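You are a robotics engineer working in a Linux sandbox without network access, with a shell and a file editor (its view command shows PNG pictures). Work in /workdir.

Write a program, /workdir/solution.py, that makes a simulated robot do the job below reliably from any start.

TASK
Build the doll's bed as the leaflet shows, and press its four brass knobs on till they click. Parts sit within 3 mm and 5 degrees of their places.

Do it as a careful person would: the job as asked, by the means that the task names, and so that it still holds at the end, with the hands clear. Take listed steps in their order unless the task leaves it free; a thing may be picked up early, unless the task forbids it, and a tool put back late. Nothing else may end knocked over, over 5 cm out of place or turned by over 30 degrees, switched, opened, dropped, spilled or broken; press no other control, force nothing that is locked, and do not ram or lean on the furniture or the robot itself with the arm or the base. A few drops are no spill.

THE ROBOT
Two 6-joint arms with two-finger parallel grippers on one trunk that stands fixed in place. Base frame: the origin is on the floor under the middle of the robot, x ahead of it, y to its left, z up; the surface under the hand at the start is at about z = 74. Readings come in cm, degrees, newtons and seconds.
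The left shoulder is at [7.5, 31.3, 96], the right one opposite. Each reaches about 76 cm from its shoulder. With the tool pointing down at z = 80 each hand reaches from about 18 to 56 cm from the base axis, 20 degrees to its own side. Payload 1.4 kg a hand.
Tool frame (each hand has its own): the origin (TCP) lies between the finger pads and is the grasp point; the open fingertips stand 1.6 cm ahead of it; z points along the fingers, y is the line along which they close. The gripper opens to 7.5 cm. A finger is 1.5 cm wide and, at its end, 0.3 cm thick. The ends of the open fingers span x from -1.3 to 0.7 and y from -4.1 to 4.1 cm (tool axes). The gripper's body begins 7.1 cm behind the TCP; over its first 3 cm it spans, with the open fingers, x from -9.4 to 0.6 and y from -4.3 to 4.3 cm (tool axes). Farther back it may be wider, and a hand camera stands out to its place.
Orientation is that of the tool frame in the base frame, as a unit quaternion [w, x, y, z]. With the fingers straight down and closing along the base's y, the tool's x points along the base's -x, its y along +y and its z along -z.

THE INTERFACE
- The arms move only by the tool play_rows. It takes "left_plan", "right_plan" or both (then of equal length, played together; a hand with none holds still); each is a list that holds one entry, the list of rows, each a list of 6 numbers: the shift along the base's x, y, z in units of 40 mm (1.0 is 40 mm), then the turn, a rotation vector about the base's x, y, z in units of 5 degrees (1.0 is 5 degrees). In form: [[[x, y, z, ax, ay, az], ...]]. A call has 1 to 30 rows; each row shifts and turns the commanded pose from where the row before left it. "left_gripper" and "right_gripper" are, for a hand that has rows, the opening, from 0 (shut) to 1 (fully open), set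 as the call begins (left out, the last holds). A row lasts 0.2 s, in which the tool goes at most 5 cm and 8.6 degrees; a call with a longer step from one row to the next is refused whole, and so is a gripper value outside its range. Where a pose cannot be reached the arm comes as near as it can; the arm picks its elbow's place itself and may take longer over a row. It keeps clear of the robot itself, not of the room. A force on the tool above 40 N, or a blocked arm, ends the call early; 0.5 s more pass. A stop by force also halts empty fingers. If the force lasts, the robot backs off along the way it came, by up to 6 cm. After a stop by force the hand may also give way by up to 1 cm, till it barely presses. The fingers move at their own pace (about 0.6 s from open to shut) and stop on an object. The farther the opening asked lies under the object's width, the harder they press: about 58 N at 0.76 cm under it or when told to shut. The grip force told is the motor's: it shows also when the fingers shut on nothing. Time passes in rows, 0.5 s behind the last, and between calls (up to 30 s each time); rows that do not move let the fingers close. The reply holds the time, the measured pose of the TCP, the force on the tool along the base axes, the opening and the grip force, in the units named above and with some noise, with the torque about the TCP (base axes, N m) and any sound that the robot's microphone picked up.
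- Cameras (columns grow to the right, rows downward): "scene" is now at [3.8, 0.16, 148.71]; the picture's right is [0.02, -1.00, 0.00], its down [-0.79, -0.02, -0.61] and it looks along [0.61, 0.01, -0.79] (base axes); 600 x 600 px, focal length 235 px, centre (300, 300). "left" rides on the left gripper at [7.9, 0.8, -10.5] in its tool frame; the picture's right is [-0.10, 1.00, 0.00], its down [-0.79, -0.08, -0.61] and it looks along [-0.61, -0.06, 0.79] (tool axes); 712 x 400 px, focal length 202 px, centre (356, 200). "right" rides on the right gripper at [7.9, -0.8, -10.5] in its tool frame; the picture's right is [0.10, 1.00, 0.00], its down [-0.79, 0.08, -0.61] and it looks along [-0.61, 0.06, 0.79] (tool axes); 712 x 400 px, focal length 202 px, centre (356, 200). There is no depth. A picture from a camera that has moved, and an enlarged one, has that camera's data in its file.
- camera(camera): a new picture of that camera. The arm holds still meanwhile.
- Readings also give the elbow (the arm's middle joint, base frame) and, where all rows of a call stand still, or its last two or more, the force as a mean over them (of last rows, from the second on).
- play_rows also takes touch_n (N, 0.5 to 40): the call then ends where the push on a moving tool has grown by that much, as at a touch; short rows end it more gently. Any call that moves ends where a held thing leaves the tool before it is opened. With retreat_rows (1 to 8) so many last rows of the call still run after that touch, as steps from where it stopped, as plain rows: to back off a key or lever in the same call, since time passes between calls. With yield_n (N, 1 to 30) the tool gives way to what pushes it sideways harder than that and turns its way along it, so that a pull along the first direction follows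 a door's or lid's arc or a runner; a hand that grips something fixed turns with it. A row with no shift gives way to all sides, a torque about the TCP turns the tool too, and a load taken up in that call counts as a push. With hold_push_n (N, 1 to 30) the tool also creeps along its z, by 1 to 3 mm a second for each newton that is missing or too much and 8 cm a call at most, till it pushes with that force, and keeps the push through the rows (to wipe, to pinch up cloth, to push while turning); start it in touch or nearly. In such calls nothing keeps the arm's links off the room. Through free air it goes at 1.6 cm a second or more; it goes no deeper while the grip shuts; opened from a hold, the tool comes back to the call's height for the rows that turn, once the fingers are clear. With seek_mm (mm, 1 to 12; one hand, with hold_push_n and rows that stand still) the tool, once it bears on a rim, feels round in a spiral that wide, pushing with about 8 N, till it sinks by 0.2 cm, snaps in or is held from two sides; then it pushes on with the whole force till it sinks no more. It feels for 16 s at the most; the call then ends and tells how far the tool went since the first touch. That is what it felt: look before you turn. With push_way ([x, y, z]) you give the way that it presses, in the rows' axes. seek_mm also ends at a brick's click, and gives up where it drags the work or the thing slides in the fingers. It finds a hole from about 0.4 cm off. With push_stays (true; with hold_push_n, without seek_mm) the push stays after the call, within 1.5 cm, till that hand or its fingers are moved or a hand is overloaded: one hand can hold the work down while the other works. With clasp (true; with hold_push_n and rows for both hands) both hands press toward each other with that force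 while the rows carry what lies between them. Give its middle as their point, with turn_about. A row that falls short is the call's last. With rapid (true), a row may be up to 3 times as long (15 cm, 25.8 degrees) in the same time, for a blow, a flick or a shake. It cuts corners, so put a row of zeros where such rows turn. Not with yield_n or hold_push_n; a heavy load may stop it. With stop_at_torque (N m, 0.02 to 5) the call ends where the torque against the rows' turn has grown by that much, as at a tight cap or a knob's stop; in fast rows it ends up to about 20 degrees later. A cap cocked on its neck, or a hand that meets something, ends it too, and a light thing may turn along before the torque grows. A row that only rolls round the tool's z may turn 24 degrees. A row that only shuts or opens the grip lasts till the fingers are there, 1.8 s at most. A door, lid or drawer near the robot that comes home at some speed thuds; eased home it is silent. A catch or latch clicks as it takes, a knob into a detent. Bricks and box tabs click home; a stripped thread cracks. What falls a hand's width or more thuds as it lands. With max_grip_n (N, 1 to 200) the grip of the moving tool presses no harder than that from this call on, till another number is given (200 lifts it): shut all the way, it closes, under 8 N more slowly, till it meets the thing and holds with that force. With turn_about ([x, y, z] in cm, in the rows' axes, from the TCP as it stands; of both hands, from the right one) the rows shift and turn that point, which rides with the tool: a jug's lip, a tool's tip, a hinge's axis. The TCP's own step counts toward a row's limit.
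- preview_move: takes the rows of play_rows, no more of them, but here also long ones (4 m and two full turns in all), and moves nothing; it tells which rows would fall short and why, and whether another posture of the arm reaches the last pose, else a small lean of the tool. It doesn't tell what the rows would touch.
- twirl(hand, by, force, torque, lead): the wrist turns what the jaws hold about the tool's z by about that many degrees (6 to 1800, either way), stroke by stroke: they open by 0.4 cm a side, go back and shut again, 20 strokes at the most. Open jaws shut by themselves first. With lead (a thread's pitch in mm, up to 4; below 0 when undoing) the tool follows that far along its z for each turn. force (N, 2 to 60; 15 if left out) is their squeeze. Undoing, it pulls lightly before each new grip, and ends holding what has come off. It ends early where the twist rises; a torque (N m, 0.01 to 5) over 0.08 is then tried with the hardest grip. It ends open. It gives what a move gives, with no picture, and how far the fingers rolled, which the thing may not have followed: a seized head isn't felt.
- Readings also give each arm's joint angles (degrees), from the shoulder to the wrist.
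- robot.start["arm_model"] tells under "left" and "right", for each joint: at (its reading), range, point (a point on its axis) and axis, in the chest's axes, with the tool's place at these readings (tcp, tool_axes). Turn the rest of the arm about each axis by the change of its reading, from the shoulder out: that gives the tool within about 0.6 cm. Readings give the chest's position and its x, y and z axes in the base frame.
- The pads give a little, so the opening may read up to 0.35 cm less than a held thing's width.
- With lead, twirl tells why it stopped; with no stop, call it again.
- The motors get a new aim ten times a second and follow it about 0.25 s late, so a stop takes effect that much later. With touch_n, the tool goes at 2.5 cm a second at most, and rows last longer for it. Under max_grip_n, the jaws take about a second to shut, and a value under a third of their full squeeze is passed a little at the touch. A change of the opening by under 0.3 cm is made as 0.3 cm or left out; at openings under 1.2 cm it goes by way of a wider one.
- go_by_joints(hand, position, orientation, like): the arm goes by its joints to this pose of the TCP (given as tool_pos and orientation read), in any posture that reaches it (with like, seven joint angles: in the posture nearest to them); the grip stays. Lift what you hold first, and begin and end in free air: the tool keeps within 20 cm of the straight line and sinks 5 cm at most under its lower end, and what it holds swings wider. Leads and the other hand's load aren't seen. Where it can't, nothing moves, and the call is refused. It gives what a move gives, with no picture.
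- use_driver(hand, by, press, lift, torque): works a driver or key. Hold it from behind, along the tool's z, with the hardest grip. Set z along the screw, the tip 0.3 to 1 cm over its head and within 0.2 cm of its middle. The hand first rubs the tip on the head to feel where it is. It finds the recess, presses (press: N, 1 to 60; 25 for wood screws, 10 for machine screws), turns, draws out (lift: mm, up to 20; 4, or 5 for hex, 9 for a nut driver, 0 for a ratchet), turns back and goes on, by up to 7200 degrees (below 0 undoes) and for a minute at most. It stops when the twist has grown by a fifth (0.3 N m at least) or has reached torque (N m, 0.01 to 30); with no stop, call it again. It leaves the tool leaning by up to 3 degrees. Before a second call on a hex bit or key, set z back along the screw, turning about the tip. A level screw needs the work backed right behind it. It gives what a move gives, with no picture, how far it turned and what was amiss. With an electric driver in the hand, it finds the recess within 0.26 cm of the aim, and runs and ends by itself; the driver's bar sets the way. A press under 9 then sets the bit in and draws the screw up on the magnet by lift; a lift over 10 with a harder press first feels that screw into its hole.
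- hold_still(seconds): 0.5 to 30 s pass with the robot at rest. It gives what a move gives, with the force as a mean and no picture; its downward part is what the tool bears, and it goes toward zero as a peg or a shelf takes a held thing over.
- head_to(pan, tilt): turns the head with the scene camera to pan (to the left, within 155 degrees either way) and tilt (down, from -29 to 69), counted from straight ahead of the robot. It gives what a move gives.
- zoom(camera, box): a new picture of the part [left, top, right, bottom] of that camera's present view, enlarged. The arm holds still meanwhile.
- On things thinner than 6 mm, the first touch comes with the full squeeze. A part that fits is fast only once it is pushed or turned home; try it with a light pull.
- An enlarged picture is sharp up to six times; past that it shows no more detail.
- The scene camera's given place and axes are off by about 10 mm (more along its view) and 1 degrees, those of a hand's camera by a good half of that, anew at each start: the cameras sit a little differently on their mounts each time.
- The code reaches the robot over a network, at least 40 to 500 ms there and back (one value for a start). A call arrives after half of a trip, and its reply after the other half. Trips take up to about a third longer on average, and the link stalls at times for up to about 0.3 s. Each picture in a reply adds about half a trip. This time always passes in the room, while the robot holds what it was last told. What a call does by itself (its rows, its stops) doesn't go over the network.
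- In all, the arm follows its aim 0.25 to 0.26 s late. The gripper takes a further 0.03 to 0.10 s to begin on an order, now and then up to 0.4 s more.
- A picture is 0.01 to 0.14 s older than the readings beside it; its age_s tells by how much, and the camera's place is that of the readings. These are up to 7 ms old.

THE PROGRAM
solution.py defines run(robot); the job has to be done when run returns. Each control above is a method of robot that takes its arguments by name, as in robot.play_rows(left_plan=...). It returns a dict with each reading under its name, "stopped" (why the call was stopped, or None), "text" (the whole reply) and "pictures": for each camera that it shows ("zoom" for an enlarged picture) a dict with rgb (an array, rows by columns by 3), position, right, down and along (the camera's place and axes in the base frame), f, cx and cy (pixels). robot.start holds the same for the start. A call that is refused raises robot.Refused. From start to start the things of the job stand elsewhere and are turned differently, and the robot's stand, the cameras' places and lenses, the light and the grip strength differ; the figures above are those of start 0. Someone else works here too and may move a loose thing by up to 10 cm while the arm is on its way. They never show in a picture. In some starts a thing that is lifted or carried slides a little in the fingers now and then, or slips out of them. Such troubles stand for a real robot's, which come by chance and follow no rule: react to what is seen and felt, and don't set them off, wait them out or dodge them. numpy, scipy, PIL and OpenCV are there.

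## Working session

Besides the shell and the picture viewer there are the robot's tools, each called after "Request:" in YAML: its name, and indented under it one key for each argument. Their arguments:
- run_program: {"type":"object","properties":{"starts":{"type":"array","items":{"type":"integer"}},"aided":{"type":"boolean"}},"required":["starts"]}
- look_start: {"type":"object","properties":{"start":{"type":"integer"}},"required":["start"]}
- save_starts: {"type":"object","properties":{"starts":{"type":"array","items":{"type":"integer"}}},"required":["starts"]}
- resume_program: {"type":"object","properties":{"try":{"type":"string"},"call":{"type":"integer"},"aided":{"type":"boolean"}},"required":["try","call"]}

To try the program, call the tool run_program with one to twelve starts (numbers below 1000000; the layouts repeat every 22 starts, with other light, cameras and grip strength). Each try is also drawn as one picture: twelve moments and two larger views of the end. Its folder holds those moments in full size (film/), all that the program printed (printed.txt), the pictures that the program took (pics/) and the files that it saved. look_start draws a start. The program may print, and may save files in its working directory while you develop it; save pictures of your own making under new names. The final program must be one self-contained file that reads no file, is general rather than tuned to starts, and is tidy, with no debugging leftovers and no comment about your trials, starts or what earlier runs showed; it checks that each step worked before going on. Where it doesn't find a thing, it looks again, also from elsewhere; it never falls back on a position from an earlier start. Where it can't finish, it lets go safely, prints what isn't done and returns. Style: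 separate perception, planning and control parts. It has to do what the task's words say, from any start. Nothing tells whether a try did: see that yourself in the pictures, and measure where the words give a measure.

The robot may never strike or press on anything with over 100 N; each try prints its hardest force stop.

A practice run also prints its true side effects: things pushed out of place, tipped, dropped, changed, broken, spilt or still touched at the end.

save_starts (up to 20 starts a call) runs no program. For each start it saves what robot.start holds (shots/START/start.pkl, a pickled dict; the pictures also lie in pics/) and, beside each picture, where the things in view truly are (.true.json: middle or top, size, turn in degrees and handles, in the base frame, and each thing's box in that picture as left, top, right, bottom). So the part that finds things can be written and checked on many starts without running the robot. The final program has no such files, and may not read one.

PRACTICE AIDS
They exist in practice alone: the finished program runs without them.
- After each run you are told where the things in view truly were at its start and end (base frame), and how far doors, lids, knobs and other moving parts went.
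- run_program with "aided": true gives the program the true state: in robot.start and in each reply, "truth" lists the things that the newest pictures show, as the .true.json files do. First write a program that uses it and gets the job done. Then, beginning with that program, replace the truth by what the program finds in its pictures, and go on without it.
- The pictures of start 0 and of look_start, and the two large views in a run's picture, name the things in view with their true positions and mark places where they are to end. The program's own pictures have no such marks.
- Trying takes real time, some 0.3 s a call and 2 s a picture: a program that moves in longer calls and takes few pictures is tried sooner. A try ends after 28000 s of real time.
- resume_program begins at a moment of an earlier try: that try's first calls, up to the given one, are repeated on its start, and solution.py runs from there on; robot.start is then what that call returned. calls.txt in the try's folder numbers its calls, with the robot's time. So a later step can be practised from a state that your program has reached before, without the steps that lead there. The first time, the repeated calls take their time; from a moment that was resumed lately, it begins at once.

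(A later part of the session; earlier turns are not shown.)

```bash
cd /workdir && cat src/f_grasps.py src/g_plan.py
```

```text
# ======================================================================================
# Planning: grasps, and the places of the parts in the bed
# ======================================================================================

class Grasp:
    """The tool's pose in a part's frame, and the part's width between the fingers.

    In a rough grasp the tool comes to another pose, `approach`, and the part turns as it is gripped.
    """

    def __init__(self, local, width, cost, approach=None, span=None):
        self.local, self.width, self.cost, self.rough = local, width, cost, approach is not None
        self.approach, self.span = approach or local, span or width


def leaning(lean, yaw=0):
    """Tool axes that point down; a lean above zero lowers the camera's side."""
    return rot(EZ, yaw) @ rot(EY, 180 - lean)


def pinch(point, R, pad=(-0.3, 0, 0.5)):
    """The tool pose that brings a spot between the pads to a point."""
    return Pose(point - R @ pad, R)


def bar_grasps(section, alongs, leans, foot, reach, yaws=(0,)):
    """Grasps from above on a bar along x; the fingers end `foot` over its underside."""
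    y0, y1, z0 = section
    for along, lean, yaw in itertools.product(alongs, leans, yaws):
        tool = pinch(np.array([along, (y0 + y1) / 2, 0]), leaning(lean, yaw), (-0.2, 0, 0.9))
        z, front, back = FINGER_CUTS[:3, :3].T
        lowest = tool(np.c_[np.r_[front, back], np.zeros(6), np.r_[z, z]])[:, 2].min()
        yield Grasp(tool.shifted(EZ * (z0 + foot - lowest)), y1 - y0, (lean / 45) ** 2 + (along / reach) ** 2)


def knob_grasps(pad, cost):
    """Grasps across a knob's ball from all round, `pad` ahead of the tool's origin."""
    return [Grasp(pinch(np.zeros(3), leaning(lean), (-0.1, 0, pad)), 2.2, cost + 0.3 * (lean / 90) ** 2)
            for lean in range(-180, 180, 15)]


def grasps_of(kind, roll=0):
    """The grasps on a part; for slats and rails, those from the side that lies on top."""
    solid, leans = SOLIDS[kind], (-30, -15, 0, 15, 30, 42)
    if kind in ("slat", "rail"):
        lying = Pose(R=rot(EX, roll))
        corners = lying(solid.corners)
        section = corners[:, 1].min(), corners[:, 1].max(), corners[:, 2].min()
        alongs = (0, -2, 2, -3.6, 3.6) if kind == "slat" else (0, -2.4, 2.4, -5, 5, -7.2, 7.2)
        foot = 0.8 if np.ptp(corners[:, 2]) > 1.8 else 0.35
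        upright = bar_grasps(section, alongs, leans, foot, solid.high[0] / 2, (0, 180) if roll % 180 else (0,))
        return [Grasp(lying.inv @ grasp.local, grasp.width, grasp.cost) for grasp in upright]
    if kind == "knob":
        return knob_grasps(1.0, 0)
    if family(kind) == "panel":
        shoulder, top, _ = PANELS[kind]
        return [Grasp(pinch(np.array([x, 0, shoulder + (top - shoulder) * np.sqrt(1 - (x / ARCH_HALF) ** 2) - 1.0]),
                            leaning(lean)), 0.6, (lean / 60) ** 2 + (x / 6) ** 2)
                for x in (0, -2, 2, -4, 4) for lean in (-45, -30, -15, 0, 15, 30, 42, 52, 62, 72, 82)]
    post = np.array([-8.5, 0, POST_TOP[kind.split()[0]] - 1.4])
    return [*bar_grasps((-0.6, 0.6, BAR_BOTTOM), (0, 2.5), leans, 1.4, 6),
            *(Grasp(pinch(post, leaning(lean, yaw)), 2.2, 1 + (lean / 45) ** 2)
              for yaw in (0, 90, 180, 270) for lean in (-60, -45, -30, -15, 0, 15, 30, 45, 60))]


def rough_grasps(kind, roll):
    """Grasps askew or shallow, for parts that lie too far off or too close to something for a square one."""
    grasps = []
    if kind == "knob":
        grasps += knob_grasps(1.3, 2)
        for twist, half, lean, pad in itertools.product(range(30, 151, 30), (0, 180), (-15, 0, 15, 30), (1.05, 1.3)):
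            tool = pinch(KNOB_BULK / 2, leaning(90) @ rot(EZ, twist + half) @ rot(EY, -lean), (-0.1, 0, pad))
            grasps.append(Grasp(tool, 2.8, 3 + (lean / 45) ** 2 + 8 * (pad - 1.05), tool, 3.2))
    elif kind in ("slat", "rail"):
        up = rot(EX, roll)[2]
        for grasp, (twist, slant) in itertools.product(grasps_of(kind, roll), (
                (0, 10), (0, -10), (0, 20), (0, -20), (20, 0), (-20, 0), (35, 0), (-35, 0), (35, 10), (-35, 10),
                (35, -10), (-35, -10))):
            tool = grasp.local.turned(rot(up, twist) @ rot(EX, slant), grasp.local((-0.2, 0, 0.9)))
            span = grasp.width + abs(twist) / 14
            grasps.append(Grasp(grasp.local, grasp.width, grasp.cost + 1 + abs(twist) / 12 + abs(slant) / 6,
                                tool.shifted(up * abs(slant) * span * 0.006), span))
    return grasps


def pressing_grasps():
    """Deep grasps on an upright knob; at a slight lean the push goes through the wrist."""
    return [Grasp(pinch(np.zeros(3), leaning(lean), (-0.3, 0, 0.5)), 2.2, ((lean - 10) / 12) ** 2)
            for lean in (0, 5, 10, 15, 20, 27, 35)]


def symmetries(kind):
    """Turns under which a part looks the same, each with a cost; the tall end best keeps its facing."""
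    return [(Pose(R=rot(EZ, yaw)), 4.0 * (kind == "tall end" and yaw > 0))
            for yaw in range(0, 360, 15 if kind == "knob" else 180)]


def nearest_twin(kind, pose, to):
    """The pose among a part's symmetric ones that is turned least from another."""
    if kind == "knob":
        return Pose(pose.p, swing(to.R[:, 2], pose.R[:, 2]) @ to.R)
    return min((pose @ turn for turn, _ in symmetries(kind)), key=lambda twin: twin.gap_to(to)[1])


def spanning(a, b):
    """The level pose midway between two points, with x from the first to the second."""
    return flat_pose(*(a + b) / 2, np.degrees(np.arctan2(b[1] - a[1], b[0] - a[0])))


# Heights over its seat at which a part could first touch the bed, and at which it enters its joint.
TOP = {"tall end": 0.0, "short end": 0.0, "rail": 3.0, "slat": 1.2, "knob": PEG_HEIGHT,
       "tall panel": POST_TOP["tall"] - PANEL_Z, "short panel": POST_TOP["short"] - PANEL_Z}
ENTRY = {**TOP, "rail": NOTCH_FLOOR - RAIL_Z, "slat": 0.6}
HOVER = {kind: height + 2.2 for kind, height in TOP.items()}

# How far the corners of a part that counts as seated may be off, along its axes.
SEATED = {"tall end": (1.0, 1.0, 0.3), "short end": (0.8, 0.3, 0.3), "rail": (0.3, 0.35, 0.35),
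          "slat": (0.3, 0.3, 0.35), "knob": (0.4, 0.4, 0.55), **dict.fromkeys(PANELS, (0.4, 0.45, 0.4))}


def key_points(*rows):
    """Rows of a point and its tolerances along the same axes; a point off the middle has a twin."""
    rows = np.array([(*point, *tolerance) for point, tolerance in rows], float)
    return np.vstack([rows, (rows * (-1, -1, 1, 1, 1, 1))[rows[:, :2].any(1)]])


# What counts in lining up: the points that meet the joint, and one above them for the tilt.
FINGER_KEYS = key_points(((0, 1.5, 0.8), (0.2, 0.16, 0.18)), ((0, 0, -8), (0.6, 0.4, 9)))
JOINT_KEYS = {"tall end": key_points(((RAIL_X, 0, 0), (0.3, 0.08, 0.12)), ((0, 0, 7), (9, 0.2, 9))),
              "short end": key_points(((RAIL_X, 0, 0), (0.07, 0.06, 0.12)), ((0, 0, 7), (9, 0.15, 9))),
              "rail": key_points(((END_SPACING / 2, 0, 0), (0.04, 0.11, 0.17)), ((0, 0, 3), (9, 0.15, 9))),
              "slat": key_points(((5.1, 0, 0), (0.11, 0.1, 0.2)), ((0, 0, 3), (9, 0.17, 9))),
              "knob": key_points(((0, 0, -KNOB_MIDDLE), (0.05, 0.05, 0.17)), ((0, 0, 3), (0.25, 0.25, 9))),
              **{kind: key_points(((7.8, 0, 0), (0.1, 0.04, 0.18)), ((0, 0, 10), (9, 0.3, 9))) for kind in PANELS}}


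def joint_points(kind, pose):
    """The points at which a part at this pose meets its joint."""
    keys = JOINT_KEYS[kind]
    return pose(keys[keys[:, 5] < 1, :3])


def best_guess(misses):
    """The offset at which a tight joint most likely takes a part, given those at which it didn't."""
    offsets = np.arange(-25, 26) / 100
    passing = ramp(np.abs(offsets[:, None] - np.r_[offsets, misses]), 0.11, 0.04)
    belief = np.exp(-np.abs(offsets) / 0.12) * np.prod(1 - 0.8 * passing[:, len(offsets):], 1)
    return offsets[np.argmax(belief @ passing[:, :len(offsets)])]


class Slot:
    """One place in the bed: a point of the part that carries it, or the span between those of two."""

    STAGGER = 0.9

    def __init__(self, name, kind, supports, offset):
        self.name, self.kind, self.supports, self.offset = name, kind, supports, offset
        self.part = None
        self.top, self.entry, self.hover = TOP[kind], ENTRY[kind], HOVER[kind]
        self.misses = collections.defaultdict(list)

    @property
    def actual(self):
        return self.pose if self.part is None else self.part.pose

    @property
    def bearings(self):
        return [support.actual @ self.offset for support in self.supports] or [self.offset]

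    @property
    def pose(self):
        bearings = self.bearings
        return bearings[0] if len(bearings) == 1 else spanning(*(bearing.p for bearing in bearings))

    @property
    def gates(self):
        """The poses on its way down at which the part enters a joint.

        A rail slopes, so that it meets one thing at a time: the notch of the short end and of the
        tall one, and then the bar of each. The short end follows it to the right spacing.
        """
        pose = self.pose
        if self.kind != "rail":
            return [pose.shifted(EZ * self.entry)]
        spare, half = (Pose.gap_to(*self.bearings)[0] - END_SPACING) / 2, self.STAGGER / 2
        slope = rot(EY, -np.degrees(self.STAGGER / END_SPACING))
        return [pose @ Pose((along, 0, height), slope) for along, height in (
            (-spare, self.top + half), (-spare, self.top - half),
            (best_guess(self.misses[2]) - spare, self.entry + half),
            (best_guess(self.misses[3]) + spare, self.entry - half))]

    def note_miss(self, gate, pose):
        """Remembers how far along it a part stood when it didn't pass a gate."""
        self.misses[gate].append(self.gates[gate].inv(pose.p)[0] + best_guess(self.misses[gate]))

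    def keys(self, gate):
        """What counts in lining up for a gate; a notch leaves a rail free along its length."""
        return JOINT_KEYS[self.kind] * (1, 1, 1, 4 if self.kind == "rail" and gate < 2 else 1, 1, 1)

    def holds(self, pose):
        """Whether a part at this pose sits in the slot."""
        seat, corners = nearest_twin(self.kind, self.pose, pose), SOLIDS[self.kind].box()
        return bool(np.all(np.abs((pose(corners) - seat(corners)) @ seat.R) < SEATED[self.kind]))


def skew(slot):
    """How far the part in a slot stands to one side of it."""
    return slot.pose.inv(slot.part.pose.p)[0]


def level_with_slot(part):
    """Where a part of the bed that was shifted comes down again."""
    return flat_pose(*part.pose.p[:2], part.slot.pose.p[2], part.pose.yaw)


def holder_slot(kind, pose):
    """The place in the holder from which a panel was taken."""
    slot = Slot("holder", kind, [], flat_pose(*pose.p, pose.yaw))
    slot.top = slot.entry = SOLIDS["holder"].high[2] - HOLDER_FLOOR
    slot.hover = slot.top + 2.2
    return slot


def bed_slots(site):
    """The slots in the leaflet's order, for a bed about a site whose y points to the tall end."""
    tall = Slot("tall end", "tall end", [], site @ Pose(EY * END_SPACING / 2))
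    short = Slot("short end", "short end", [tall], Pose(-EY * END_SPACING))
    ends = {"tall": tall, "short": short}
    rails = [Slot(f"{side} rail", "rail", [short, tall], Pose((x, 0, RAIL_Z)))
             for side, x in (("far", RAIL_X), ("near", -RAIL_X))]
    slats = [Slot(f"slat {k + 3}", "slat", rails[::-1], Pose((k * SLAT_PITCH, 0, SLAT_Z - RAIL_Z)))
             for k in (2, -2, 1, -1, 0)]
    panels = [Slot(f"{name} panel", f"{name} panel", [end], Pose(EZ * PANEL_Z)) for name, end in ends.items()]
    knobs = [Slot(f"{side} knob of the {name} end", "knob", [end], Pose((x, 0, POST_TOP[name] + KNOB_MIDDLE)))
             for side, x in (("far", PEG_X), ("near", -PEG_X)) for name, end in ends.items()]
    return [tall, short] + rails + slats + panels + knobs


# ======================================================================================
# Planning: reach, clearance, routes and the order of moves
# ======================================================================================

class Carry:
    """One pick and put: the tool's pose at the pick, and the part's pose when let go."""

    def __init__(self, part, arm, grasp, pick, release, cost):
        self.part, self.arm, self.grasp, self.pick, self.release = part, arm, grasp, pick, release
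        self.cost, self.settled = cost, None


def cheapest(carries):
    return min((carry for carry in carries if carry), key=lambda carry: carry.cost, default=None)


def gap_between(part, bodies):
    balls = part.solid.balls
    return (box_gaps(part.pose(balls[:, :3]), bodies) - balls[:, 3]).min()


def stacked(poses):
    return np.array([pose.p for pose in poses]), np.array([pose.R for pose in poses])


def chained(a, b):
    """Each pose of one stack chained with each of another."""
    return (a[0][..., None, :] + np.einsum("...ij,nj->...ni", a[1], b[0]), a[1][..., None, :, :] @ b[1])


class Planner:
    LIFT, LOW_LIFT, FALL = 5.0, 2.8, 0.2
    PLAY = 0.55
    LOW_MARGIN, HIGH_MARGIN = np.array([4, 4, 15, 4, 4, 4]), np.array([4, 4, 9, 4, 4, 4])
    TRANSIT_GAP = 2.2
    BEAM = screen((-6, 6, -10, 10, 0, 70))  # along the scene camera's line of sight

    def __init__(self, world):
        self.world = world
        behind = BOARD_HALF[0] + 2
        keep_out = screen((behind, 70, -25, 25, -1, 8), (behind + 2, 70, -25, 25, -1, 27),
                          (behind + 2, 70, -80, 80, -1, 4), (-60, 70, -100, -70, -1, 100))
        self.fixtures = [Frame(Pose(), world.board, keep_out),
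                         Frame(Pose(), None, screen(*(np.transpose(b).ravel() for b in TRUNK_BOXES)))]
        self.slots = []

    def obstacles(self, *without):
        return [thing for thing in self.world.things if thing not in without] + self.fixtures

    def last_slot(self, kind):
        return [slot for slot in self.slots if slot.kind == kind][-1]

    def ghosts(self, slots):
        """The parts that the bed still lacks, as bodies in their places."""
        return [Frame(slot.pose, None, SOLIDS[slot.kind]) for slot in slots if slot.part is None]

    def _gaps(self, centres, radii, obstacles, floor):
        """Least distance of each set of balls from the obstacles and from what they stand on."""
        flat = centres.reshape(-1, 3)
        low, high = flat.min(0), flat.max(0)
        near = [body for body in obstacles if norm(np.clip(middle := body.pose(body.solid.centre), low, high) - middle)
                < body.solid.radius + 10]
        gaps = box_gaps(centres, near)
        if floor:
            table = centres[..., 2] - self.world.board.pose.p[2] + BOARD_THICK
            gaps = np.minimum(gaps, np.minimum(table, box_gaps(centres, [self.world.board])) + 0.15)
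        return (gaps - radii).min(-1)

    def clearance(self, arm, q, opening, obstacles, load=None, floor=True):
        """Least gap of the arm at these readings; its bulkier parts count as larger than they are."""
< truncated lines 311-392 >
... list(ghosts), self.LOW_LIFT)[:1])

    def room_before(self, kind):
        """What the bed takes up on the felt by the time that parts of a kind have their turn."""
        if family(kind) == "end" or kind == "rail" and self.slots[1].part is None:
            return self.ghosts(self.slots[:{"tall end": 0, "short end": 1, "rail": 2}[kind]])
        middle = self.slots[0].pose.toward(self.slots[1].pose, 0.5)
        return [Frame(middle, None, screen((-9.6, 9.6, -16.1, 16.1, 0, 7.5)))] + self.ghosts(self.slots[:2])

    def _spots(self, part, obstacles, count=300):
        """Free places on the felt, each as the pose of letting go, the pose after, and a cost."""
        random, board, solid = np.random.default_rng(0), self.world.board.pose, part.solid
        roll = nearest_roll(part.kind, part.pose)
        if part.kind == "knob":
            rolls, count = [(90, 90)], count // 2
        elif part.family == "end" or roll == 0:
            rolls = [(0, 0)]
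        else:
            rolls = [(roll - 53 * np.sign(roll), roll - 90 * np.sign(roll)), (roll, roll)]
        tries = count * (60 if part.kind == "rail" else 15)
        shares = random.random((tries, 2)) ** (1.6, 1)
        middles = board(np.c_[2 - BOARD_HALF + shares * (2 * BOARD_HALF - (9, 4)), np.zeros(tries)])
        yaws = random.uniform(0, 360, tries)
        lying = resting(part.kind, rot(EX, rolls[0][1]), 0, 0, 0)
        spread = lying(solid.balls[:, :3]) @ np.swapaxes(spin(2, yaws), 1, 2)
        borne = middles[:, None] + spread * (0.7 if part.kind in ("slat", "rail") else 1)
        inside = np.all(np.abs(board.inv(borne)[..., :2]) < BOARD_HALF - 2, (1, 2))
        gaps = np.zeros(tries)
        gaps[inside] = np.min([box_gaps((middles[:, None] + spread)[inside] + EZ * rise, obstacles) - solid.balls[:, 3]
                               for rise in (0, self.LIFT)], (0, 2))
        spots = []
        for k in np.flatnonzero(gaps > (3.5 if len(rolls) > 1 else 1.8))[:count]:
            angles = rolls[k % len(rolls)]
            release, after = (resting(part.kind, rot(EZ, yaws[k]) @ rot(EX, angle), *middles[k]) for angle in angles)
            spots.append((release.shifted(EZ * self.FALL * (1 + (angles[0] != angles[1]))), after,
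                          1.5 * ramp(gaps[k], 6, 1.8)))
        return spots

    def park(self, part, slot, rough=False, for_long=False):
        """A carry to a free place from which the part goes best to its slot, or None."""
        arms, kind = self.world.arms, part.kind
        picks = [self.picks(part, arm, self._grasps(part, rough), self.obstacles()) for arm in arms]
        bed = self.room_before(kind) if for_long else []
        spots = self._spots(part, self.obstacles(part) + bed) if any(picks) and part.family != "panel" else []
        if not spots:
            return None
        release, settled, crowding = zip(*spots)
        earlier = self.ghosts(self.slots[:self.slots.index(slot)])
        fixed = self.obstacles(*self.world.loose(), self.world.holder) + earlier
        seated = Part(kind, slot.pose)
        puts = [self.picks(seated, arm, grasps_of(kind), fixed, HOVER[kind]) for arm in arms]

        def legs(ends, poses):
            cost = np.full((len(arms), len(poses)), np.inf)
            for k, (arm, own) in enumerate(zip(arms, ends)):
                if own:
                    before, grasps, _ = zip(*own[:14])
                    cost[k] = (self.options(arm, kind, grasps, poses, self.LIFT)[0] + before).min(1)
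            return cost

        there, onward = legs(picks, release), legs(puts, settled)
        away = np.array([[norm((pose.p - arm.linkage.base)[:2]) for pose in settled] for arm in arms])
        detour = (12 + away.max(0) / 20 + 10 * ramp(away.min(0), 44, 62)
                  + [abs(nearest_roll(kind, pose)) / 15 * (kind != "knob") for pose in settled])
        hopeful, safe = (there.min(0) + ahead + crowding for ahead in (np.minimum(onward.min(0), detour), detour))
        best = None
        for k in dict.fromkeys([*np.argsort(hopeful)[:40], *np.argsort(safe)[:20]]):
            if hopeful[k] >= (best.cost - 0.7 if best else np.inf):
                continue
            a, b = there[:, k].argmin(), onward[:, k].argmin()
            carry = self._carry(part, arms[a], picks[a][:30], release[k], self.LIFT, self.obstacles(part))
            after = Part(kind, settled[k])
            if carry and not (for_long and self.in_the_way(after)):
                again = self.picks(after, arms[b], [grasp for _, grasp, _ in puts[b]],
                                   self.obstacles(part) + earlier + [after])
                ahead = {grasp: cost - grasp.cost for cost, grasp, _ in puts[b]}
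                carry.settled = settled[k]
                carry.cost += min([detour[k]] + [cost + ahead[grasp] for cost, grasp, _ in again]) + crowding[k]
                best = cheapest((best, carry))
        return best

    def put_aside(self, part, arm, origin):
        """A carry that takes a held part back to where it lay, or to a free place on the felt."""
        grasp, obstacles = Grasp(part.local.inv, arm.opening, 0), self.obstacles(part)
        spots = [(origin.shifted(EZ * self.FALL), origin, 1.5 + 50 * (origin.p[2] > self.world.BOARD_LEVEL + 2.5))]
        spots += self._spots(part, obstacles + self.room_before(part.kind))
        cost, turn = self.options(arm, part.kind, [grasp], [spot[0] for spot in spots], self.LIFT, obstacles)
        k = np.argmin(cost[:, 0] + [spot[2] for spot in spots])
        carry = Carry(part, arm, grasp, None, spots[k][0] @ symmetries(part.kind)[turn[k, 0]][0], cost[k, 0])
        carry.settled = spots[k][1]
        return carry

    def next_carry(self, parts, slot, for_long=False):
        """The best next move toward filling a slot with one of these parts, or None."""
        best = None
        for parking, rough, extra in ((False, False, 0), (True, False, 2), (False, True, 2), (True, True, 5)):
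            if best and best.cost < extra + 3 or for_long and not parking:
                continue
            carry = cheapest(self.park(part, slot, rough, for_long) if parking else self.direct(part, slot, rough)
                             for part in parts)
            if carry:
                carry.cost += 2 * parking
            best = cheapest((best, carry))
        return best

    def in_the_way(self, part):
        """Whether a loose part lies in the bed's room, or so near that it couldn't be taken later."""
        room = self.room_before(part.kind)
        gap = gap_between(part, room)
        if part.family in ("panel", "holder") or gap > 12:
            return False
        if gap < (4 if part.family == "end" else 1.2):
            return True
        turn = self.slots.index(self.last_slot(part.kind)) - (part.kind == "rail" and self.slots[1].part is None)
        before = [Frame(slot.actual, None, SOLIDS[slot.kind]) for slot in self.slots[:turn]]
        now, then = (min([9] + [pick[0] for arm in self.world.arms for pick in
                                self.picks(part, arm, self._grasps(part, False), self.fixtures + bed)[:1]])
                     for bed in ([], before))
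        return then > now + 3 or then == 9

    def choose_site(self):
        """Lays the bed along the board's near edge, where it takes the fewest moves to build."""
        board, ranked = self.world.board.pose, []
        for y in np.arange(-26, 26.1, 1.5):
            self.slots = bed_slots(board @ Pose((10.4 - BOARD_HALF[0], y, 0)))
            if max(abs(slot.pose.p[1]) for slot in self.slots[:2]) < 40:
                ranked.append((self._site_cost(), self.slots))
        ranked.sort(key=first)
        best = (np.inf, ranked[0][1])
        for cost, self.slots in ranked:
            if cost < best[0]:
                best = min(best, (cost + self._reach_cost(), self.slots), key=first)
        self.slots = best[1]

    def _site_cost(self):
        cost = 0.0
        for thing in self.world.things:
            weight = {"rail": 8, "end": 0, "panel": 100, "holder": 100}.get(thing.family, 4)
            if weight:
                gap = gap_between(thing, self.room_before(thing.kind))
                cost += weight * ramp(gap, 3.0 if weight == 100 else 6.0, 1.2)
            if thing.family in ("end", "rail", "slat"):
                carry = self.direct(thing, self.last_slot(thing.kind), exact=False)
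                cost += min(carry.cost if carry else np.inf, 6)
        return cost

    def _reach_cost(self):
        """The cost of the steps that leave no choice: the far rail, the panels and the far knobs."""
        ends, rail = self.ghosts(self.slots[:2]), Part("rail", self.slots[2].pose)
        costs = [min([60] + [pick[0] for arm in self.world.arms for pick in
                             self.picks(rail, arm, grasps_of("rail"), ends + self.fixtures, HOVER["rail"])[:1]])]
        things, self.world.parts = self.world.parts, self.world.loose("tall panel") + self.world.loose("short panel")
        for slot in self.slots[9:11]:
            for panel in self.world.loose(slot.kind):
                carry = self.direct(panel, slot, ghosts=ends)
                costs.append(carry.cost if carry else 60)
                self.world.parts = [part for part in self.world.parts if part is not panel]
        for slot in self.slots[11:13]:
            carry = self.handle(Part("knob", slot.pose), ends)
            costs.append(1.5 * carry.cost if carry else 60)
        self.world.parts = things
        return sum(costs)

    def vantage(self, arm, pose, opening, load=None):
        """Joint angles at or near a tool pose, with room for the errors that only a look takes away."""
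        offsets = np.mgrid[-3:3.1:1.5, -3:3.1:1.5, 0:4.1:2].reshape(3, -1).T
        offsets = offsets[np.argsort(np.linalg.norm(offsets, axis=1))]
        q = arm.calibration.solve(pose.p + offsets * np.array([1, 0.5])[:, None, None], pose.R + 0 * offsets[..., None])
        within = np.all(arm.linkage.room(q) > 2, 0)
        if not within.any():
            return q[0, 0]
        gaps, midway = self.clearance(arm, q[:, within], opening, self.obstacles(load), load)
        merit = np.minimum(gaps, self.TRANSIT_GAP + 0.3) - 0.15 * np.linalg.norm(offsets[within], axis=1)
        return q[0, within][np.argmax(merit - 5 * (midway < min(gaps[0], 1.0) - 0.1))]

    def _other_arm(self, arm):
        return [body for other in self.world.arms if other is not arm for body in other.bodies]

    def lookout(self, arm, slot):
        """Joint angles from which the idle arm's camera sees a joint from the side, or None."""
        focus = joint_points(slot.kind, slot.gates[0]) + EZ * 0.3
        middle, side = focus.mean(0), np.sign(arm.linkage.base[1])
        bearing, height, away, roll = (values.ravel() for values in np.meshgrid(
            side * np.arange(45, 151, 15), (15, 25, 35, 47), (30, 38, 48, 60), (-45, 0, 45)))
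        R = spin(2, bearing + 180) @ spin(1, 90 + height) @ spin(2, roll)
        ways, R = -R[..., 2], R @ rot(EY, 18)
        eyes = middle + ways * away[:, None]
        q = arm.calibration.solve(eyes - R @ arm.camera.local.p, R)
        sight = unit(self.world.scene.pose.p - middle)
        merit = np.linalg.norm(cross(ways, sight), axis=1) * np.minimum(1, 42 / away) - 0.15 * self._strain(arm, q)
        q, eyes, merit = (values[np.isfinite(merit)] for values in (q, eyes, merit))
        if not len(q):
            return None
        working = self._other_arm(arm)
        screens = working + [part for part in self.world.parts
                             if part.slot and part.slot not in slot.supports]
        points, eyes = np.tile(focus, (len(q), 1)), np.repeat(eyes, len(focus), 0)
        hidden = np.any([body.solid.hides(body.pose.inv(points), body.pose.inv(eyes), 0.4) for body in screens], 0)
        merit -= 0.6 * hidden.reshape(len(q), -1).mean(1) + 0.0008 * np.abs(q - arm.q).max(1)
        lowered = [Frame(body.pose.shifted(-EZ * HOVER[slot.kind]), None, body.solid) for body in working]
        beam = Frame(Pose(middle, swing(EZ, sight)), None, self.BEAM)
        rooms = [self.clearance(arm, q, arm.opening, bodies, floor=False)
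                 for bodies in (self.obstacles(), working + lowered, [beam])]
        merit -= 0.2 * ramp(rooms[1], 9, 5) + 0.3 * ramp(rooms[2], 3, -2)
        clear = (rooms[0] > 3) & (rooms[1] > 5) & (rooms[2] > -2)
        return q[clear][np.argmax(merit[clear])] if clear.any() else None

    def route(self, arm, goal, opening, load=None):
        """Joint waypoints from where the arm is to a goal, clear of everything; or None."""
        overhung = [body for body in self.fixtures[:1] if load is not None and gap_between(load, [body]) < 0.5]
        obstacles = [body for body in self.obstacles(load) if body not in overhung] + self._other_arm(arm)
        start = arm.q
        ends = self.clearance(arm, np.array([start, goal]), opening, obstacles, load)
        tools = [arm.calibration.pose(q) for q in (start, goal)]

        def raised(q, tool):
            upward = [arm.calibration.solve(tool.p + EZ * rise, tool.R) for rise in (4, 9, 15, 22)]
            upward = [[node] for node in upward if arm.linkage.room(node) > 3]
            tipped = [nodes + [(nodes or [q])[0] - (0, angle, 0, 0, 0, 0)]
                      for nodes in [[]] + upward[:2] for angle in (12, 24, 36)]
            outward = [[q + (angle * np.sign(arm.linkage.base[1]), 0, 0, 0, 0, 0)] for angle in (15, 30)]
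            return [[q] + nodes for nodes in [[]] + upward + tipped + outward]

        def shortfall(a, b):
            key = a.tobytes() + b.tobytes()
            if key not in checked:
                qs = np.linspace(a, b, int(np.abs(b - a).max() / 2) + 2)
                places = arm.calibration.chain(qs)[0][-1]
                needed = np.min([gap - 0.15 + 0.25 * np.maximum(np.linalg.norm(places - tool.p, axis=1) - 4, 0)
                                 for gap, tool in zip(ends, tools)], 0)
                checked[key] = np.max(np.minimum(needed, self.TRANSIT_GAP)
                                      - self.clearance(arm, qs, opening, obstacles, load))
            return checked[key]

        checked, paths = {}, []
        for a, b in itertools.product(raised(start, tools[0]), raised(goal, tools[1])):
            paths += [a + b[::-1], a + [rest_joints(arm)] + b[::-1]]
        paths.sort(key=lambda path: np.sum(np.linalg.norm(np.diff(path, axis=0) * (1, 1, 1, .6, .5, .3), axis=1) + 5))
        for allowed in (0.0, 0.7):
            for path in paths:
                legs = sorted(zip(path, path[1:]), key=lambda leg: np.abs(leg[1] - leg[0]).max())
                if all(shortfall(a, b) <= allowed for a, b in legs):
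                    return path[1:]
        return None


def rest_joints(arm):
    """Drawn back and up, so that the scene camera sees the whole board."""
    return np.array([5 * np.sign(arm.linkage.base[1]), -35, 85, 75, 0, 0.0])
```

```bash
cd /workdir && sed -n 68,160p src/g_plan.py
```

```text
            gaps = np.minimum(gaps, np.minimum(table, box_gaps(centres, [self.world.board])) + 0.15)
        return (gaps - radii).min(-1)

    def clearance(self, arm, q, opening, obstacles, load=None, floor=True):
        """Least gap of the arm at these readings; its bulkier parts count as larger than they are."""
        places, axes = arm.calibration.chain(q)
        hand = gripper_balls(opening)
        hand[:, 3] += 0.5 * (hand[:, 2] < -4.5)
        if load is not None:
            hand = np.vstack([hand, np.c_[load.local(load.solid.balls[:, :3]), load.solid.balls[:, 3]]])
        sets = [(places[-1], axes[-1], hand)] + [(places[k], axes[k], balls + (0, 0, 0, 1))
                                                 for k, balls in LINK_BALLS.items()]
        centres = np.concatenate([p[..., None, :] + balls[:, :3] @ np.swapaxes(R, -1, -2) for p, R, balls in sets], -2)
        return self._gaps(centres, np.concatenate([balls[:, 3] for *_, balls in sets]), obstacles, floor)

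    def _strain(self, arm, q):
        room = np.minimum(q - arm.linkage.low - self.LOW_MARGIN, arm.linkage.high - self.HIGH_MARGIN - q)
        room = np.nan_to_num(room, nan=-1).min(-1)
        return np.where(room > 0, ramp(room, 14, 0), np.inf)

    def rate(self, arm, p, R, opening, rise, obstacles=None):
        """Cost of coming down by `rise` to each tool pose; without obstacles, a quick estimate."""
        cost = np.full(p.shape[:-1], np.inf)
        corners = box(-0.5, 0.6, -opening / 2, opening / 2, TIP_Z, TIP_Z)[::2]
        corners = np.vstack([corners, box(-9.8, 0.6, -4.9, 4.9, -5.4, -5.4)[::2], (12, 0, -10.5)])
        lowest = p[..., 2] + (R[..., 2, :] @ corners.T).min(-1)
        pick = (lowest > floor_at(self.world.board, p[..., 0], p[..., 1]) - 0.9 * (obstacles is not None)) & (R[..., 2, 2] < 0.3)
        p, R = p[pick], R[pick]
        qs = [arm.calibration.solve(p + EZ * rise * share, R) for share in (0, 1)]
        own = np.maximum(*(self._strain(arm, q) for q in qs))
        own += ramp(np.linalg.norm(p - arm.linkage.base, axis=1), 40, 70)
        within = np.isfinite(own)
        if obstacles is not None and within.any():
            low, high = (q[within] for q in qs)
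            gap = self.clearance(arm, np.array([low, (2 * low + high) / 3, high]), opening, obstacles).min(0)
            own[within] += np.where(gap > 0.2, 2 * ramp(gap, 0.55, 0.2), np.inf)
        cost[pick] = own
        return cost

    def options(self, arm, kind, grasps, poses, rise, obstacles=None, picking=False):
        """For each pose of a part and each grasp: the least cost, and the symmetry that gives it."""
        turns, extra = zip(*symmetries(kind))
        p, R = chained(chained(stacked(poses), stacked(turns)),
                       stacked([grasp.approach if picking else grasp.local for grasp in grasps]))
        widths = np.array([grasp.span if picking else grasp.width for grasp in grasps])
        cost = np.zeros(p.shape[:-1])
        for width in set(widths):
            same = widths == width
            cost[..., same] = self.rate(arm, p[:, :, same], R[:, :, same], width + 2 * self.PLAY, rise, obstacles)
        cost += np.array(extra)[:, None]
        return cost.min(1), cost.argmin(1)

    def picks(self, part, arm, grasps, obstacles, rise=LIFT):
        """The grasps that can take a part as it lies, each with its cost and tool pose, best first."""
        if not grasps:
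            return []
        cost, turn = self.options(arm, part.kind, grasps, [part.pose], rise, obstacles, picking=True)
        turns = symmetries(part.kind)
        return sorted(((c + grasp.cost, grasp, part.pose @ turns[k][0] @ grasp.approach)
                       for c, k, grasp in zip(cost[0], turn[0], grasps) if np.isfinite(c)), key=first)

    def _carry(self, part, arm, picks, pose, rise, obstacles):
        if not picks:
            return None
        put, turn = self.options(arm, part.kind, [grasp for _, grasp, _ in picks], [pose], rise, obstacles)
        k = np.argmin(total := put[0] + [cost for cost, _, _ in picks])
        release = pose @ symmetries(part.kind)[turn[0, k]][0]
        return Carry(part, arm, *picks[k][1:], release, total[k]) if np.isfinite(total[k]) else None

    @staticmethod
    def _grasps(part, rough):
        return (rough_grasps if rough else grasps_of)(part.kind, nearest_roll(part.kind, part.pose))

    def direct(self, part, slot, rough=False, ghosts=(), exact=True):
        """The cheapest way of taking a part to its slot in one grip, or None."""
        if rough and part.kind == "knob":
            return None
        grasps = self._grasps(part, rough)
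        at_pick, at_put = (self.obstacles(*w) + list(ghosts) if exact else None for w in ((), (part,)))
        return cheapest(self._carry(part, arm, self.picks(part, arm, grasps, at_pick), slot.pose,
                                    HOVER[part.kind], at_put) for arm in self.world.arms)

    def handle(self, part, ghosts=()):
        """The best grasp on a part of the bed, to press it or to shift it; or None."""
        grasps = pressing_grasps() if part.kind == "knob" else grasps_of(part.kind)
        return cheapest(Carry(part, arm, grasp, tool, part.pose, cost) for arm in self.world.arms for cost, grasp, tool
                        in self.picks(part, arm, grasps, self.obstacles() + list(ghosts), self.LOW_LIFT)[:1])

    def room_before(self, kind):
        """What the bed takes up on the felt by the time that parts of a kind have their turn."""
        if family(kind) == "end" or kind == "rail" and self.slots[1].part is None:
            return self.ghosts(self.slots[:{"tall end": 0, "short end": 1, "rail": 2}[kind]])
        middle = self.slots[0].pose.toward(self.slots[1].pose, 0.5)
```

```bash
cd /workdir && cat src/i_hand.py
```

```text
# ======================================================================================
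# Control: what a hand does with a part
# ======================================================================================

JOINT_SETS = np.array(list(itertools.product((False, True), repeat=6))[1:])


def best_nudge(rows, miss):
    """The step of the fewest and steadiest joints that takes away a miss (in tolerances)."""
    def trial(used):
        own, step = rows[:, used], np.zeros(6)
        step[used] = np.linalg.solve(own.T @ own + 0.15 * np.eye(used.sum()), own.T @ miss)
        left = miss - rows @ step
        scatter = np.sum((own * Drive.SCATTER[used]) ** 2)
        return left @ left + scatter + 0.15 * step @ step + 100 * max(0, np.abs(left).max() - 0.7), step

    return min(map(trial, JOINT_SETS), key=first)[1]


class Hand:
    GATE, BITES, DROP = 0.4, (0.45, 0.62), 0.3
    IN_GRIP = freedom((0.35, 0.06, 0.35), (0.8, 4, 0.8))
    BALL_IN_GRIP = freedom((0.25, 0.06, 0.25), 6)
    PRESS_STEPS = (12, 18, 24, 30, 35, 40, 46, 52)

    def __init__(self, world, planner, arm):
        self.world, self.planner, self.arm, self.drive = world, planner, arm, arm.drive
        self.load, self.grasp, self.origin = None, None, None

    # ---- moving -----------------------------------------------------------------------

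    def _checked(self, stopped):
        """Takes in what a move did, and notices a lost part or a stop."""
        self.world.update()
        if self.load is not None and self.arm.opening < self.grasp.width - 0.45:
            part, self.load = self.load, None
            if part.slot is None:
                self.world.forget(part)
            else:
                part.set_loose(level_with_slot(part))
            raise Setback(f"the {part.kind} left the fingers")
        if stopped:
            raise Setback(f"the arm stopped: {stopped}")

    def _joints_for(self, pose):
        q = self.arm.calibration.solve(pose.p, pose.R)
        if self.arm.linkage.room(q) < 0.5:
            raise Setback("a pose is out of reach")
        return q

    def travel(self, goal, opening=None):
        """Goes round everything to these joint angles."""
        widest = max(opening or 0, self.arm.opening)
        route = self.arm.linkage.room(goal) > 0.5 and self.planner.route(self.arm, goal, widest, self.load)
        if not route:
            raise Setback("no way is clear")
        self._checked(self.drive.travel(route, opening))

    def go_near(self, pose, opening=None):
        self.travel(self.planner.vantage(self.arm, pose, opening or self.arm.opening, self.load), opening)

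    def glide(self, *poses, speed=1.1, opening=None):
        """Takes the tool along straight lines through these poses, by `speed` cm a row."""
        path = []
        for a, b in zip((self.arm.tool.pose, *poses), poses):
            shift, turn = a.gap_to(b)
            path += [self._joints_for(a.toward(b, share)) for share in eased(max(shift, turn / 4) / speed)]
        self._checked(self.drive.follow(path, opening))

    def rise(self, height):
        """Goes straight up, as far as the arm reaches."""
        tool = self.arm.tool.pose
        within = [pose for pose in (tool.shifted(EZ * height * share) for share in (1, 0.8, 0.6, 0.4))
                  if self.arm.linkage.room(self.arm.calibration.solve(pose.p, pose.R)) > 0.5]
        if within:
            self.glide(within[0])

    def rest(self):
        if np.abs(self.arm.q - rest_joints(self.arm)).max() > 5:
            self.travel(rest_joints(self.arm))

    def face(self, slot):
        """Turns the hand's camera on a joint from the side; returns whether it could."""
        q = self.planner.lookout(self.arm, slot)
        route = q is not None and self.planner.route(self.arm, q, FULL_OPENING)
        if route:
            self._checked(self.drive.travel(route, FULL_OPENING))
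        return bool(route)

    def _motion(self, points):
        """How points that ride on the tool move for a degree of each joint."""
        J = self.arm.linkage.jacobian(self.arm.q + self.arm.calibration.error(self.arm.q))
        return J[:3].T + cross(J[3:].T[None], (points - self.arm.tool.pose.p)[:, None])

    def _miss(self, body, goal, keys, above=0.0):
        """How the joints move key points, and how far those are off, in tolerances.

        A body that is to wait `above` its goal has to be where the shoulder alone would take it there.
        """
        points = body.pose(keys[:, :3])
        motion, miss = self._motion(points), goal(keys[:, :3]) - points
        if above:
            slant = motion[:, 1] / motion[:, 1, 2:] - EZ
            miss = miss - slant * miss[:, 2:] + EZ * above
            motion = motion - slant[:, None] * motion[..., 2:]
        rows = np.swapaxes(motion @ goal.R / keys[:, None, 3:], 1, 2).reshape(-1, 6)
        return rows, (miss @ goal.R / keys[:, 3:]).ravel()

    def error(self, body, goal, keys, above=0.0):
        return np.abs(self._miss(body, goal, keys, above)[1]).max()

    def steer(self, body, goal, keys, above=0.0, slack=1.0, tries=8):
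        """Nudges the joints till a body is at its goal; returns how many nudges that took."""
        errors = []
        for count in range(tries):
            rows, miss = self._miss(body, goal, keys, above)
            errors.append(np.abs(miss).max() / slack)
            caught = count > 2 and min(errors[-3:]) > max(2.5, 0.8 * errors[-4])
            if caught or errors[-1] <= 1 + 0.04 * count:
                return count
            self._checked(self.drive.follow([self.arm.q + best_nudge(rows / slack, miss / slack)]))
        return tries

    def _drag(self, shift):
        """Shifts the tool against friction: its aim runs on till it has followed."""
        q, start, way, lead = self.arm.q, self.arm.tool.pose, unit(shift), 0.0
        step = self._joints_for(start.shifted(way)) - q
        ready = np.select([step > 0.4, step < -0.4], list(q + self.drive.leads(q)), self.drive.idle(q))
        for _ in range(14):
            left = (start.p + shift - self.arm.tool.pose.p) @ way
            if left < 0.05:
                break
            lead += min(left, 0.2)
            self._checked(self.drive.play([ready + lead * step] * 2))
        self._checked(self.drive.play([self.drive.idle(self.arm.q)]))

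    def _dip(self, body, level):
        """Takes a body's origin to a level by the shoulder alone, the steadiest way up or down."""
        sign = np.sign(level - body.pose.p[2])
        for count in range(4):
            way = level - body.pose.p[2]
            if way * sign < 0.12:
                break
            step = (way + sign * 0.2 * count) / self._motion(body.pose.p[None])[0, 1, 2]
            path = [self.arm.q + (0, step * share, 0, 0, 0, 0) for share in (0.5, 1)]
            self._checked(self.drive.follow(path, adapt=False))

    def _roomiest(self, poses, width, obstacles):
        """The opening that leaves the fingers most room about a part of this width, and that room."""
        q = np.array([self.arm.calibration.solve(pose.p, pose.R) for pose in poses])
        openings = width + np.array([0.9, 1.2, 1.6, 2.1, 2.8])
        gaps = [min(np.nan_to_num(self.planner.clearance(self.arm, q, opening, obstacles, floor=False)).min(),
                    (opening - width) / 2) for opening in openings]
        return openings[np.argmax(gaps)], max(gaps)

    # ---- taking -----------------------------------------------------------------------

    def _approach(self, part, pick, span, lift):
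        """Comes down till the open fingers stand about a part; where room is short, by stages."""
        poses = [pick.shifted(EZ * lift * share) for share in (0, 0.3, 0.6)]
        board = [self.world.board] * bool(part.corners()[:, 2].min() < self.world.BOARD_LEVEL - 0.5)
        opening, room = self._roomiest(poses, span, self.planner.obstacles(part) + board)
        if room < 0.05:
            raise Setback(f"the fingers have no room about the {part.kind}")
        stages = [min(lift, 3.2), 1.4] if room < 0.7 else []
        self.glide(pick.shifted(EZ * (lift - 0.6)), pick.shifted(EZ * (stages + [0])[0]), opening=opening)
        for height, below in zip(stages, stages[1:] + [0]):
            self.steer(self.arm.tool, pick.shifted(EZ * height), FINGER_KEYS, slack=1.2, tries=3)
            self.glide(pick.shifted(EZ * below), speed=0.6)
        self.steer(self.arm.tool, pick, FINGER_KEYS, tries=6)
        if self.error(self.arm.tool, pick, FINGER_KEYS) > 2.5:
            self.rise(lift)
            raise Setback(f"something keeps the fingers from the {part.kind}")
        if board and self.arm.tool.pose.p[2] > pick.p[2] + 0.15:
            self._dip(self.arm.tool, self.arm.tool.pose.p[2] + 0.2)

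    def _close_on(self, part, grasp, pick):
        self._checked(self.drive.grip(0))
        if not -0.4 < self.arm.opening - grasp.width < 0.35 and not (grasp.rough and self.arm.opening > 1):
            self._checked(self.drive.grip(grasp.span + 1.2))
            self.rise(self.planner.LIFT)
            raise Setback(f"the fingers didn't get the {part.kind}")
        off = self.arm.tool.pose.twist_to(pick).reshape(2, 3) @ self.arm.tool.pose.R
        part.parent, part.local = self.arm.tool, Pose(off[0] * (1, 0, 1), rot_vec(off[1] * EY)) @ grasp.local.inv
        part.doubt = self.BALL_IN_GRIP if part.kind == "knob" else self.IN_GRIP
        self.load, self.origin = part, part.pose if grasp.rough else pick @ grasp.local.inv
        self.grasp = Grasp(grasp.local, min(grasp.width, self.arm.opening + 0.05), 0)

    def take(self, carry):
        """Picks a part up; returns False if a close look finds it lying otherwise than planned for."""
        part, grasp, lift = carry.part, carry.grasp, self.planner.LIFT
        expected = part.pose
        self.go_near(carry.pick.shifted(EZ * lift), grasp.span + 2)
        if not self.world.inspect(part, self.arm):
            raise Setback(f"the {part.kind} isn't where it was")
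        found = nearest_twin(part.kind, part.pose, expected)
        shift, turn = expected.gap_to(found)
        if shift > 2 or turn > 15:
            return False
        pick = found @ expected.inv @ carry.pick
        self._approach(part, pick, grasp.span, lift)
        self._close_on(part, grasp, pick)
        self.rise(lift)
        if part.kind in ("slat", "rail") and self.world.check_grip(part, self.arm) > 1.8:
            raise Setback(f"the {part.kind} is held too far from where it should be")
        return True

    def _reach_for(self, carry):
        """Brings the open fingers about a part of the bed; returns the tool's pose for it."""
        part, expected, lift = carry.part, carry.part.pose, self.planner.LOW_LIFT
        self.go_near(carry.pick.shifted(EZ * lift), carry.grasp.width + 2.4)
        if self.world.study(self.arm, part.corners()).quality(part) < self.world.POOR:
            if part.kind == "knob":
                self.world.forget(part)
            raise Setback(f"the {part.kind} isn't where it was put")
        pick = nearest_twin(part.kind, part.pose, expected) @ expected.inv @ carry.pick
        self._approach(part, pick, carry.grasp.width, lift)
        self.steer(self.arm.tool, pick, FINGER_KEYS, slack=0.6, tries=4)
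        return pick

    # ---- putting ----------------------------------------------------------------------

    def _tool_for(self, pose, height=0.0):
        return nearest_twin(self.load.kind, pose, self.load.pose).shifted(EZ * height) @ self.load.local.inv

    def bring(self, pose, height):
        """Carries the held part to some height over a pose."""
        tool = pose.shifted(EZ * height) @ self.load.local.inv
        shift, turn = self.arm.tool.pose.gap_to(tool)
        if norm((tool.p - self.arm.tool.pose.p)[:2]) < 1.5 and turn < 10:
            self.glide(tool)
        else:
            self.go_near(tool)

    def let_go(self, settled, height):
        """Opens the fingers and draws them up; the part is expected to come to rest at a pose."""
        part, tool = self.load, self.arm.tool.pose
        poses = [tool.shifted(EZ * height * share) for share in (0, 0.3, 0.6)]
        opening, _ = self._roomiest(poses, self.grasp.width, self.planner.obstacles(part))
        self.load = None
        part.set_loose(settled, 2.5)
        self._checked(self.drive.grip(opening))
        if abs(tool.R[2, 1]) > 0.4:  # the lower finger would take the part up again
            self.glide(tool.shifted(-1.6 * tool.R[:, 2]))
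        self.rise(height)

    def set_down(self, carry):
        part, lift = self.load, self.planner.LIFT
        self.bring(carry.release, lift)
        self.world.look(self.arm, {part: part.doubt})
        goal = self._tool_for(carry.release)
        self.glide(goal.shifted(EZ * (lift - 1)), goal)
        self.steer(self.arm.tool, goal, FINGER_KEYS * (1, 1, 1, 2, 3, 1), tries=3)
        self.let_go(carry.settled, lift)

    def _study(self, slot):
        """Looks closely at the held part and its joint."""
        part = self.load
        focus = np.vstack([joint_points(part.kind, pose) for pose in (slot.gates[0], part.pose)])
        for leeway in (1, 3):
            fit = self.world.study(self.arm, focus, {part: part.doubt * leeway})
            if min(fit.quality(body) for body in [part] + [s.part for s in slot.supports]) > self.world.POOR:
                return
        raise Setback(f"the {part.kind} or its joint isn't where it should show")

    def _gate(self, slot, k):
        return nearest_twin(slot.kind, slot.gates[k], self.load.pose)

    def _line_up(self, slot, k):
        """Brings the held part to wait just over a gate; returns whether a look finds it about there."""
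        part, keys, errors = self.load, slot.keys(k), [np.inf]
        lift, above = (EZ * self.DROP, 0) if part.family == "end" else (0, self.GATE)
        for _ in range(4):
            if self.steer(part, self._gate(slot, k).shifted(lift), keys, above):
                self._study(slot)
            errors.append(self.error(part, self._gate(slot, k).shifted(lift), keys, above))
            if errors[-1] < 1.4 or min(errors[-2:]) > 3.5:
                break
        return errors[-1] < 3.5

    def _enter(self, slot, k):
        """Lowers the held part a little way through a gate; returns whether it went in."""
        part = self.load
        for bite in self.BITES:
            self._dip(part, slot.gates[k].p[2] - bite)
            self._study(slot)
            gate = self._gate(slot, k)
            off = (joint_points(part.kind, part.pose) - joint_points(part.kind, gate)) @ gate.R
            if off[:, 2].max() < -0.22 and np.abs(off[:, :2]).max() < 0.45:
                return True
            if off[:, 2].max() > -0.08:
                break
        slot.note_miss(k, part.pose)
        self._dip(part, gate.p[2] + self.GATE)
        self._study(slot)
        return False

    def _insert(self, slot):
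        """Takes the held part from over its slot through all its gates; returns whether it went."""
        part = self.load
        clear = max(slot.pose.p[2] + slot.top - slot.gates[0].p[2], 0) + 0.9
        self.drive.refresh()
        self._study(slot)
        self.glide(self._tool_for(slot.gates[0], clear + 1.0), self._tool_for(slot.gates[0], clear + 0.1))
        self._study(slot)
        self.steer(part, self._gate(slot, 0), slot.keys(0), clear, slack=2.2, tries=4)
        for k in range(len(slot.gates)):
            for _ in range(4 + k):
                if not self._line_up(slot, k):
                    return False
                if part.family == "end" or self._enter(slot, k):
                    break
            else:
                return False
        return True

    def _back_out(self, slot):
        """Lifts the held part clear of its joint; if the bed comes along, puts both back."""
        part, low = self.load, self.arm.tool.pose
        self.rise(max(slot.pose.p[2] + slot.hover - part.pose.p[2], 0.5))
        fit = self.world.study(self.arm, joint_points(part.kind, slot.gates[0]), {part: part.doubt * 2})
        if any(fit.quality(support.part) < self.world.POOR for support in slot.supports):
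            self.glide(low)
            self.let_go(part.pose, self.planner.LIFT)
            raise Setback(f"the {part.kind} stuck in its joint")

    def seat(self, slot):
        """Puts the held part in its slot and lets go, or else lifts it clear; returns which."""
        part, inside = self.load, False
        try:
            inside = self._insert(slot)
        finally:
            if self.load is not None and not inside:
                self._back_out(slot)
        if inside:
            height = part.pose.p[2] - slot.pose.p[2]
            if height > 1:
                for level in np.linspace(height, 0.6, int(height / 3) + 2)[1:]:
                    self.glide(self._tool_for(slot.pose, level), speed=0.6)
            self.let_go(nearest_twin(part.kind, slot.pose, part.pose), self.planner.LIFT - 1.5 * (part.kind == "knob"))
        return inside

    # ---- working on the bed -----------------------------------------------------------

    def square(self, carry, slot):
        """Shifts the end in a slot sideways into line: lifts it there, or drags it by its panel."""
        part, end, before = carry.part, slot.part, carry.part.pose
        self._close_on(part, carry.grasp, self._reach_for(carry))
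        part.place(nearest_twin(part.kind, part.pose, before), self.arm.tool)
        try:
            for _ in range(5):
                self._study(part.slot)
                if abs(skew(slot)) < 0.06:
                    break
                if part is end:
                    self.steer(end, slot.pose.shifted(EZ * self.DROP), JOINT_KEYS[end.kind], tries=4)
                else:
                    play = end.pose.inv(part.pose.p)[0]
                    self._drag(-skew(slot) * slot.pose.R[:, 0])
                    end.local = end.local @ Pose(EX * (end.pose.inv(part.pose.p)[0] - play))
        finally:
            if self.load is not None:
                self.let_go(level_with_slot(part), self.planner.LIFT)

    def press(self, carry):
        """Takes a knob that stands on its peg from above and bears down on it till it clicks."""
        self._reach_for(carry)
        self._checked(self.drive.grip(0))
        if abs(self.arm.opening - carry.grasp.width) < 0.4:
            q, clicks = self.arm.q, self.world.link.clicks
            for newtons in self.PRESS_STEPS:
                stopped = self.drive.play([self.drive.idle(q) + self.drive.bearing_down(q, newtons)] * 2)
                if stopped or self.world.link.clicks > clicks:
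                    break
            self.drive.play(np.linspace(self.drive.aim, self.drive.idle(q), 4)[1:])
        self._checked(self.drive.grip(carry.grasp.width + 2))
        self.rise(self.planner.LOW_LIFT + 1)
```

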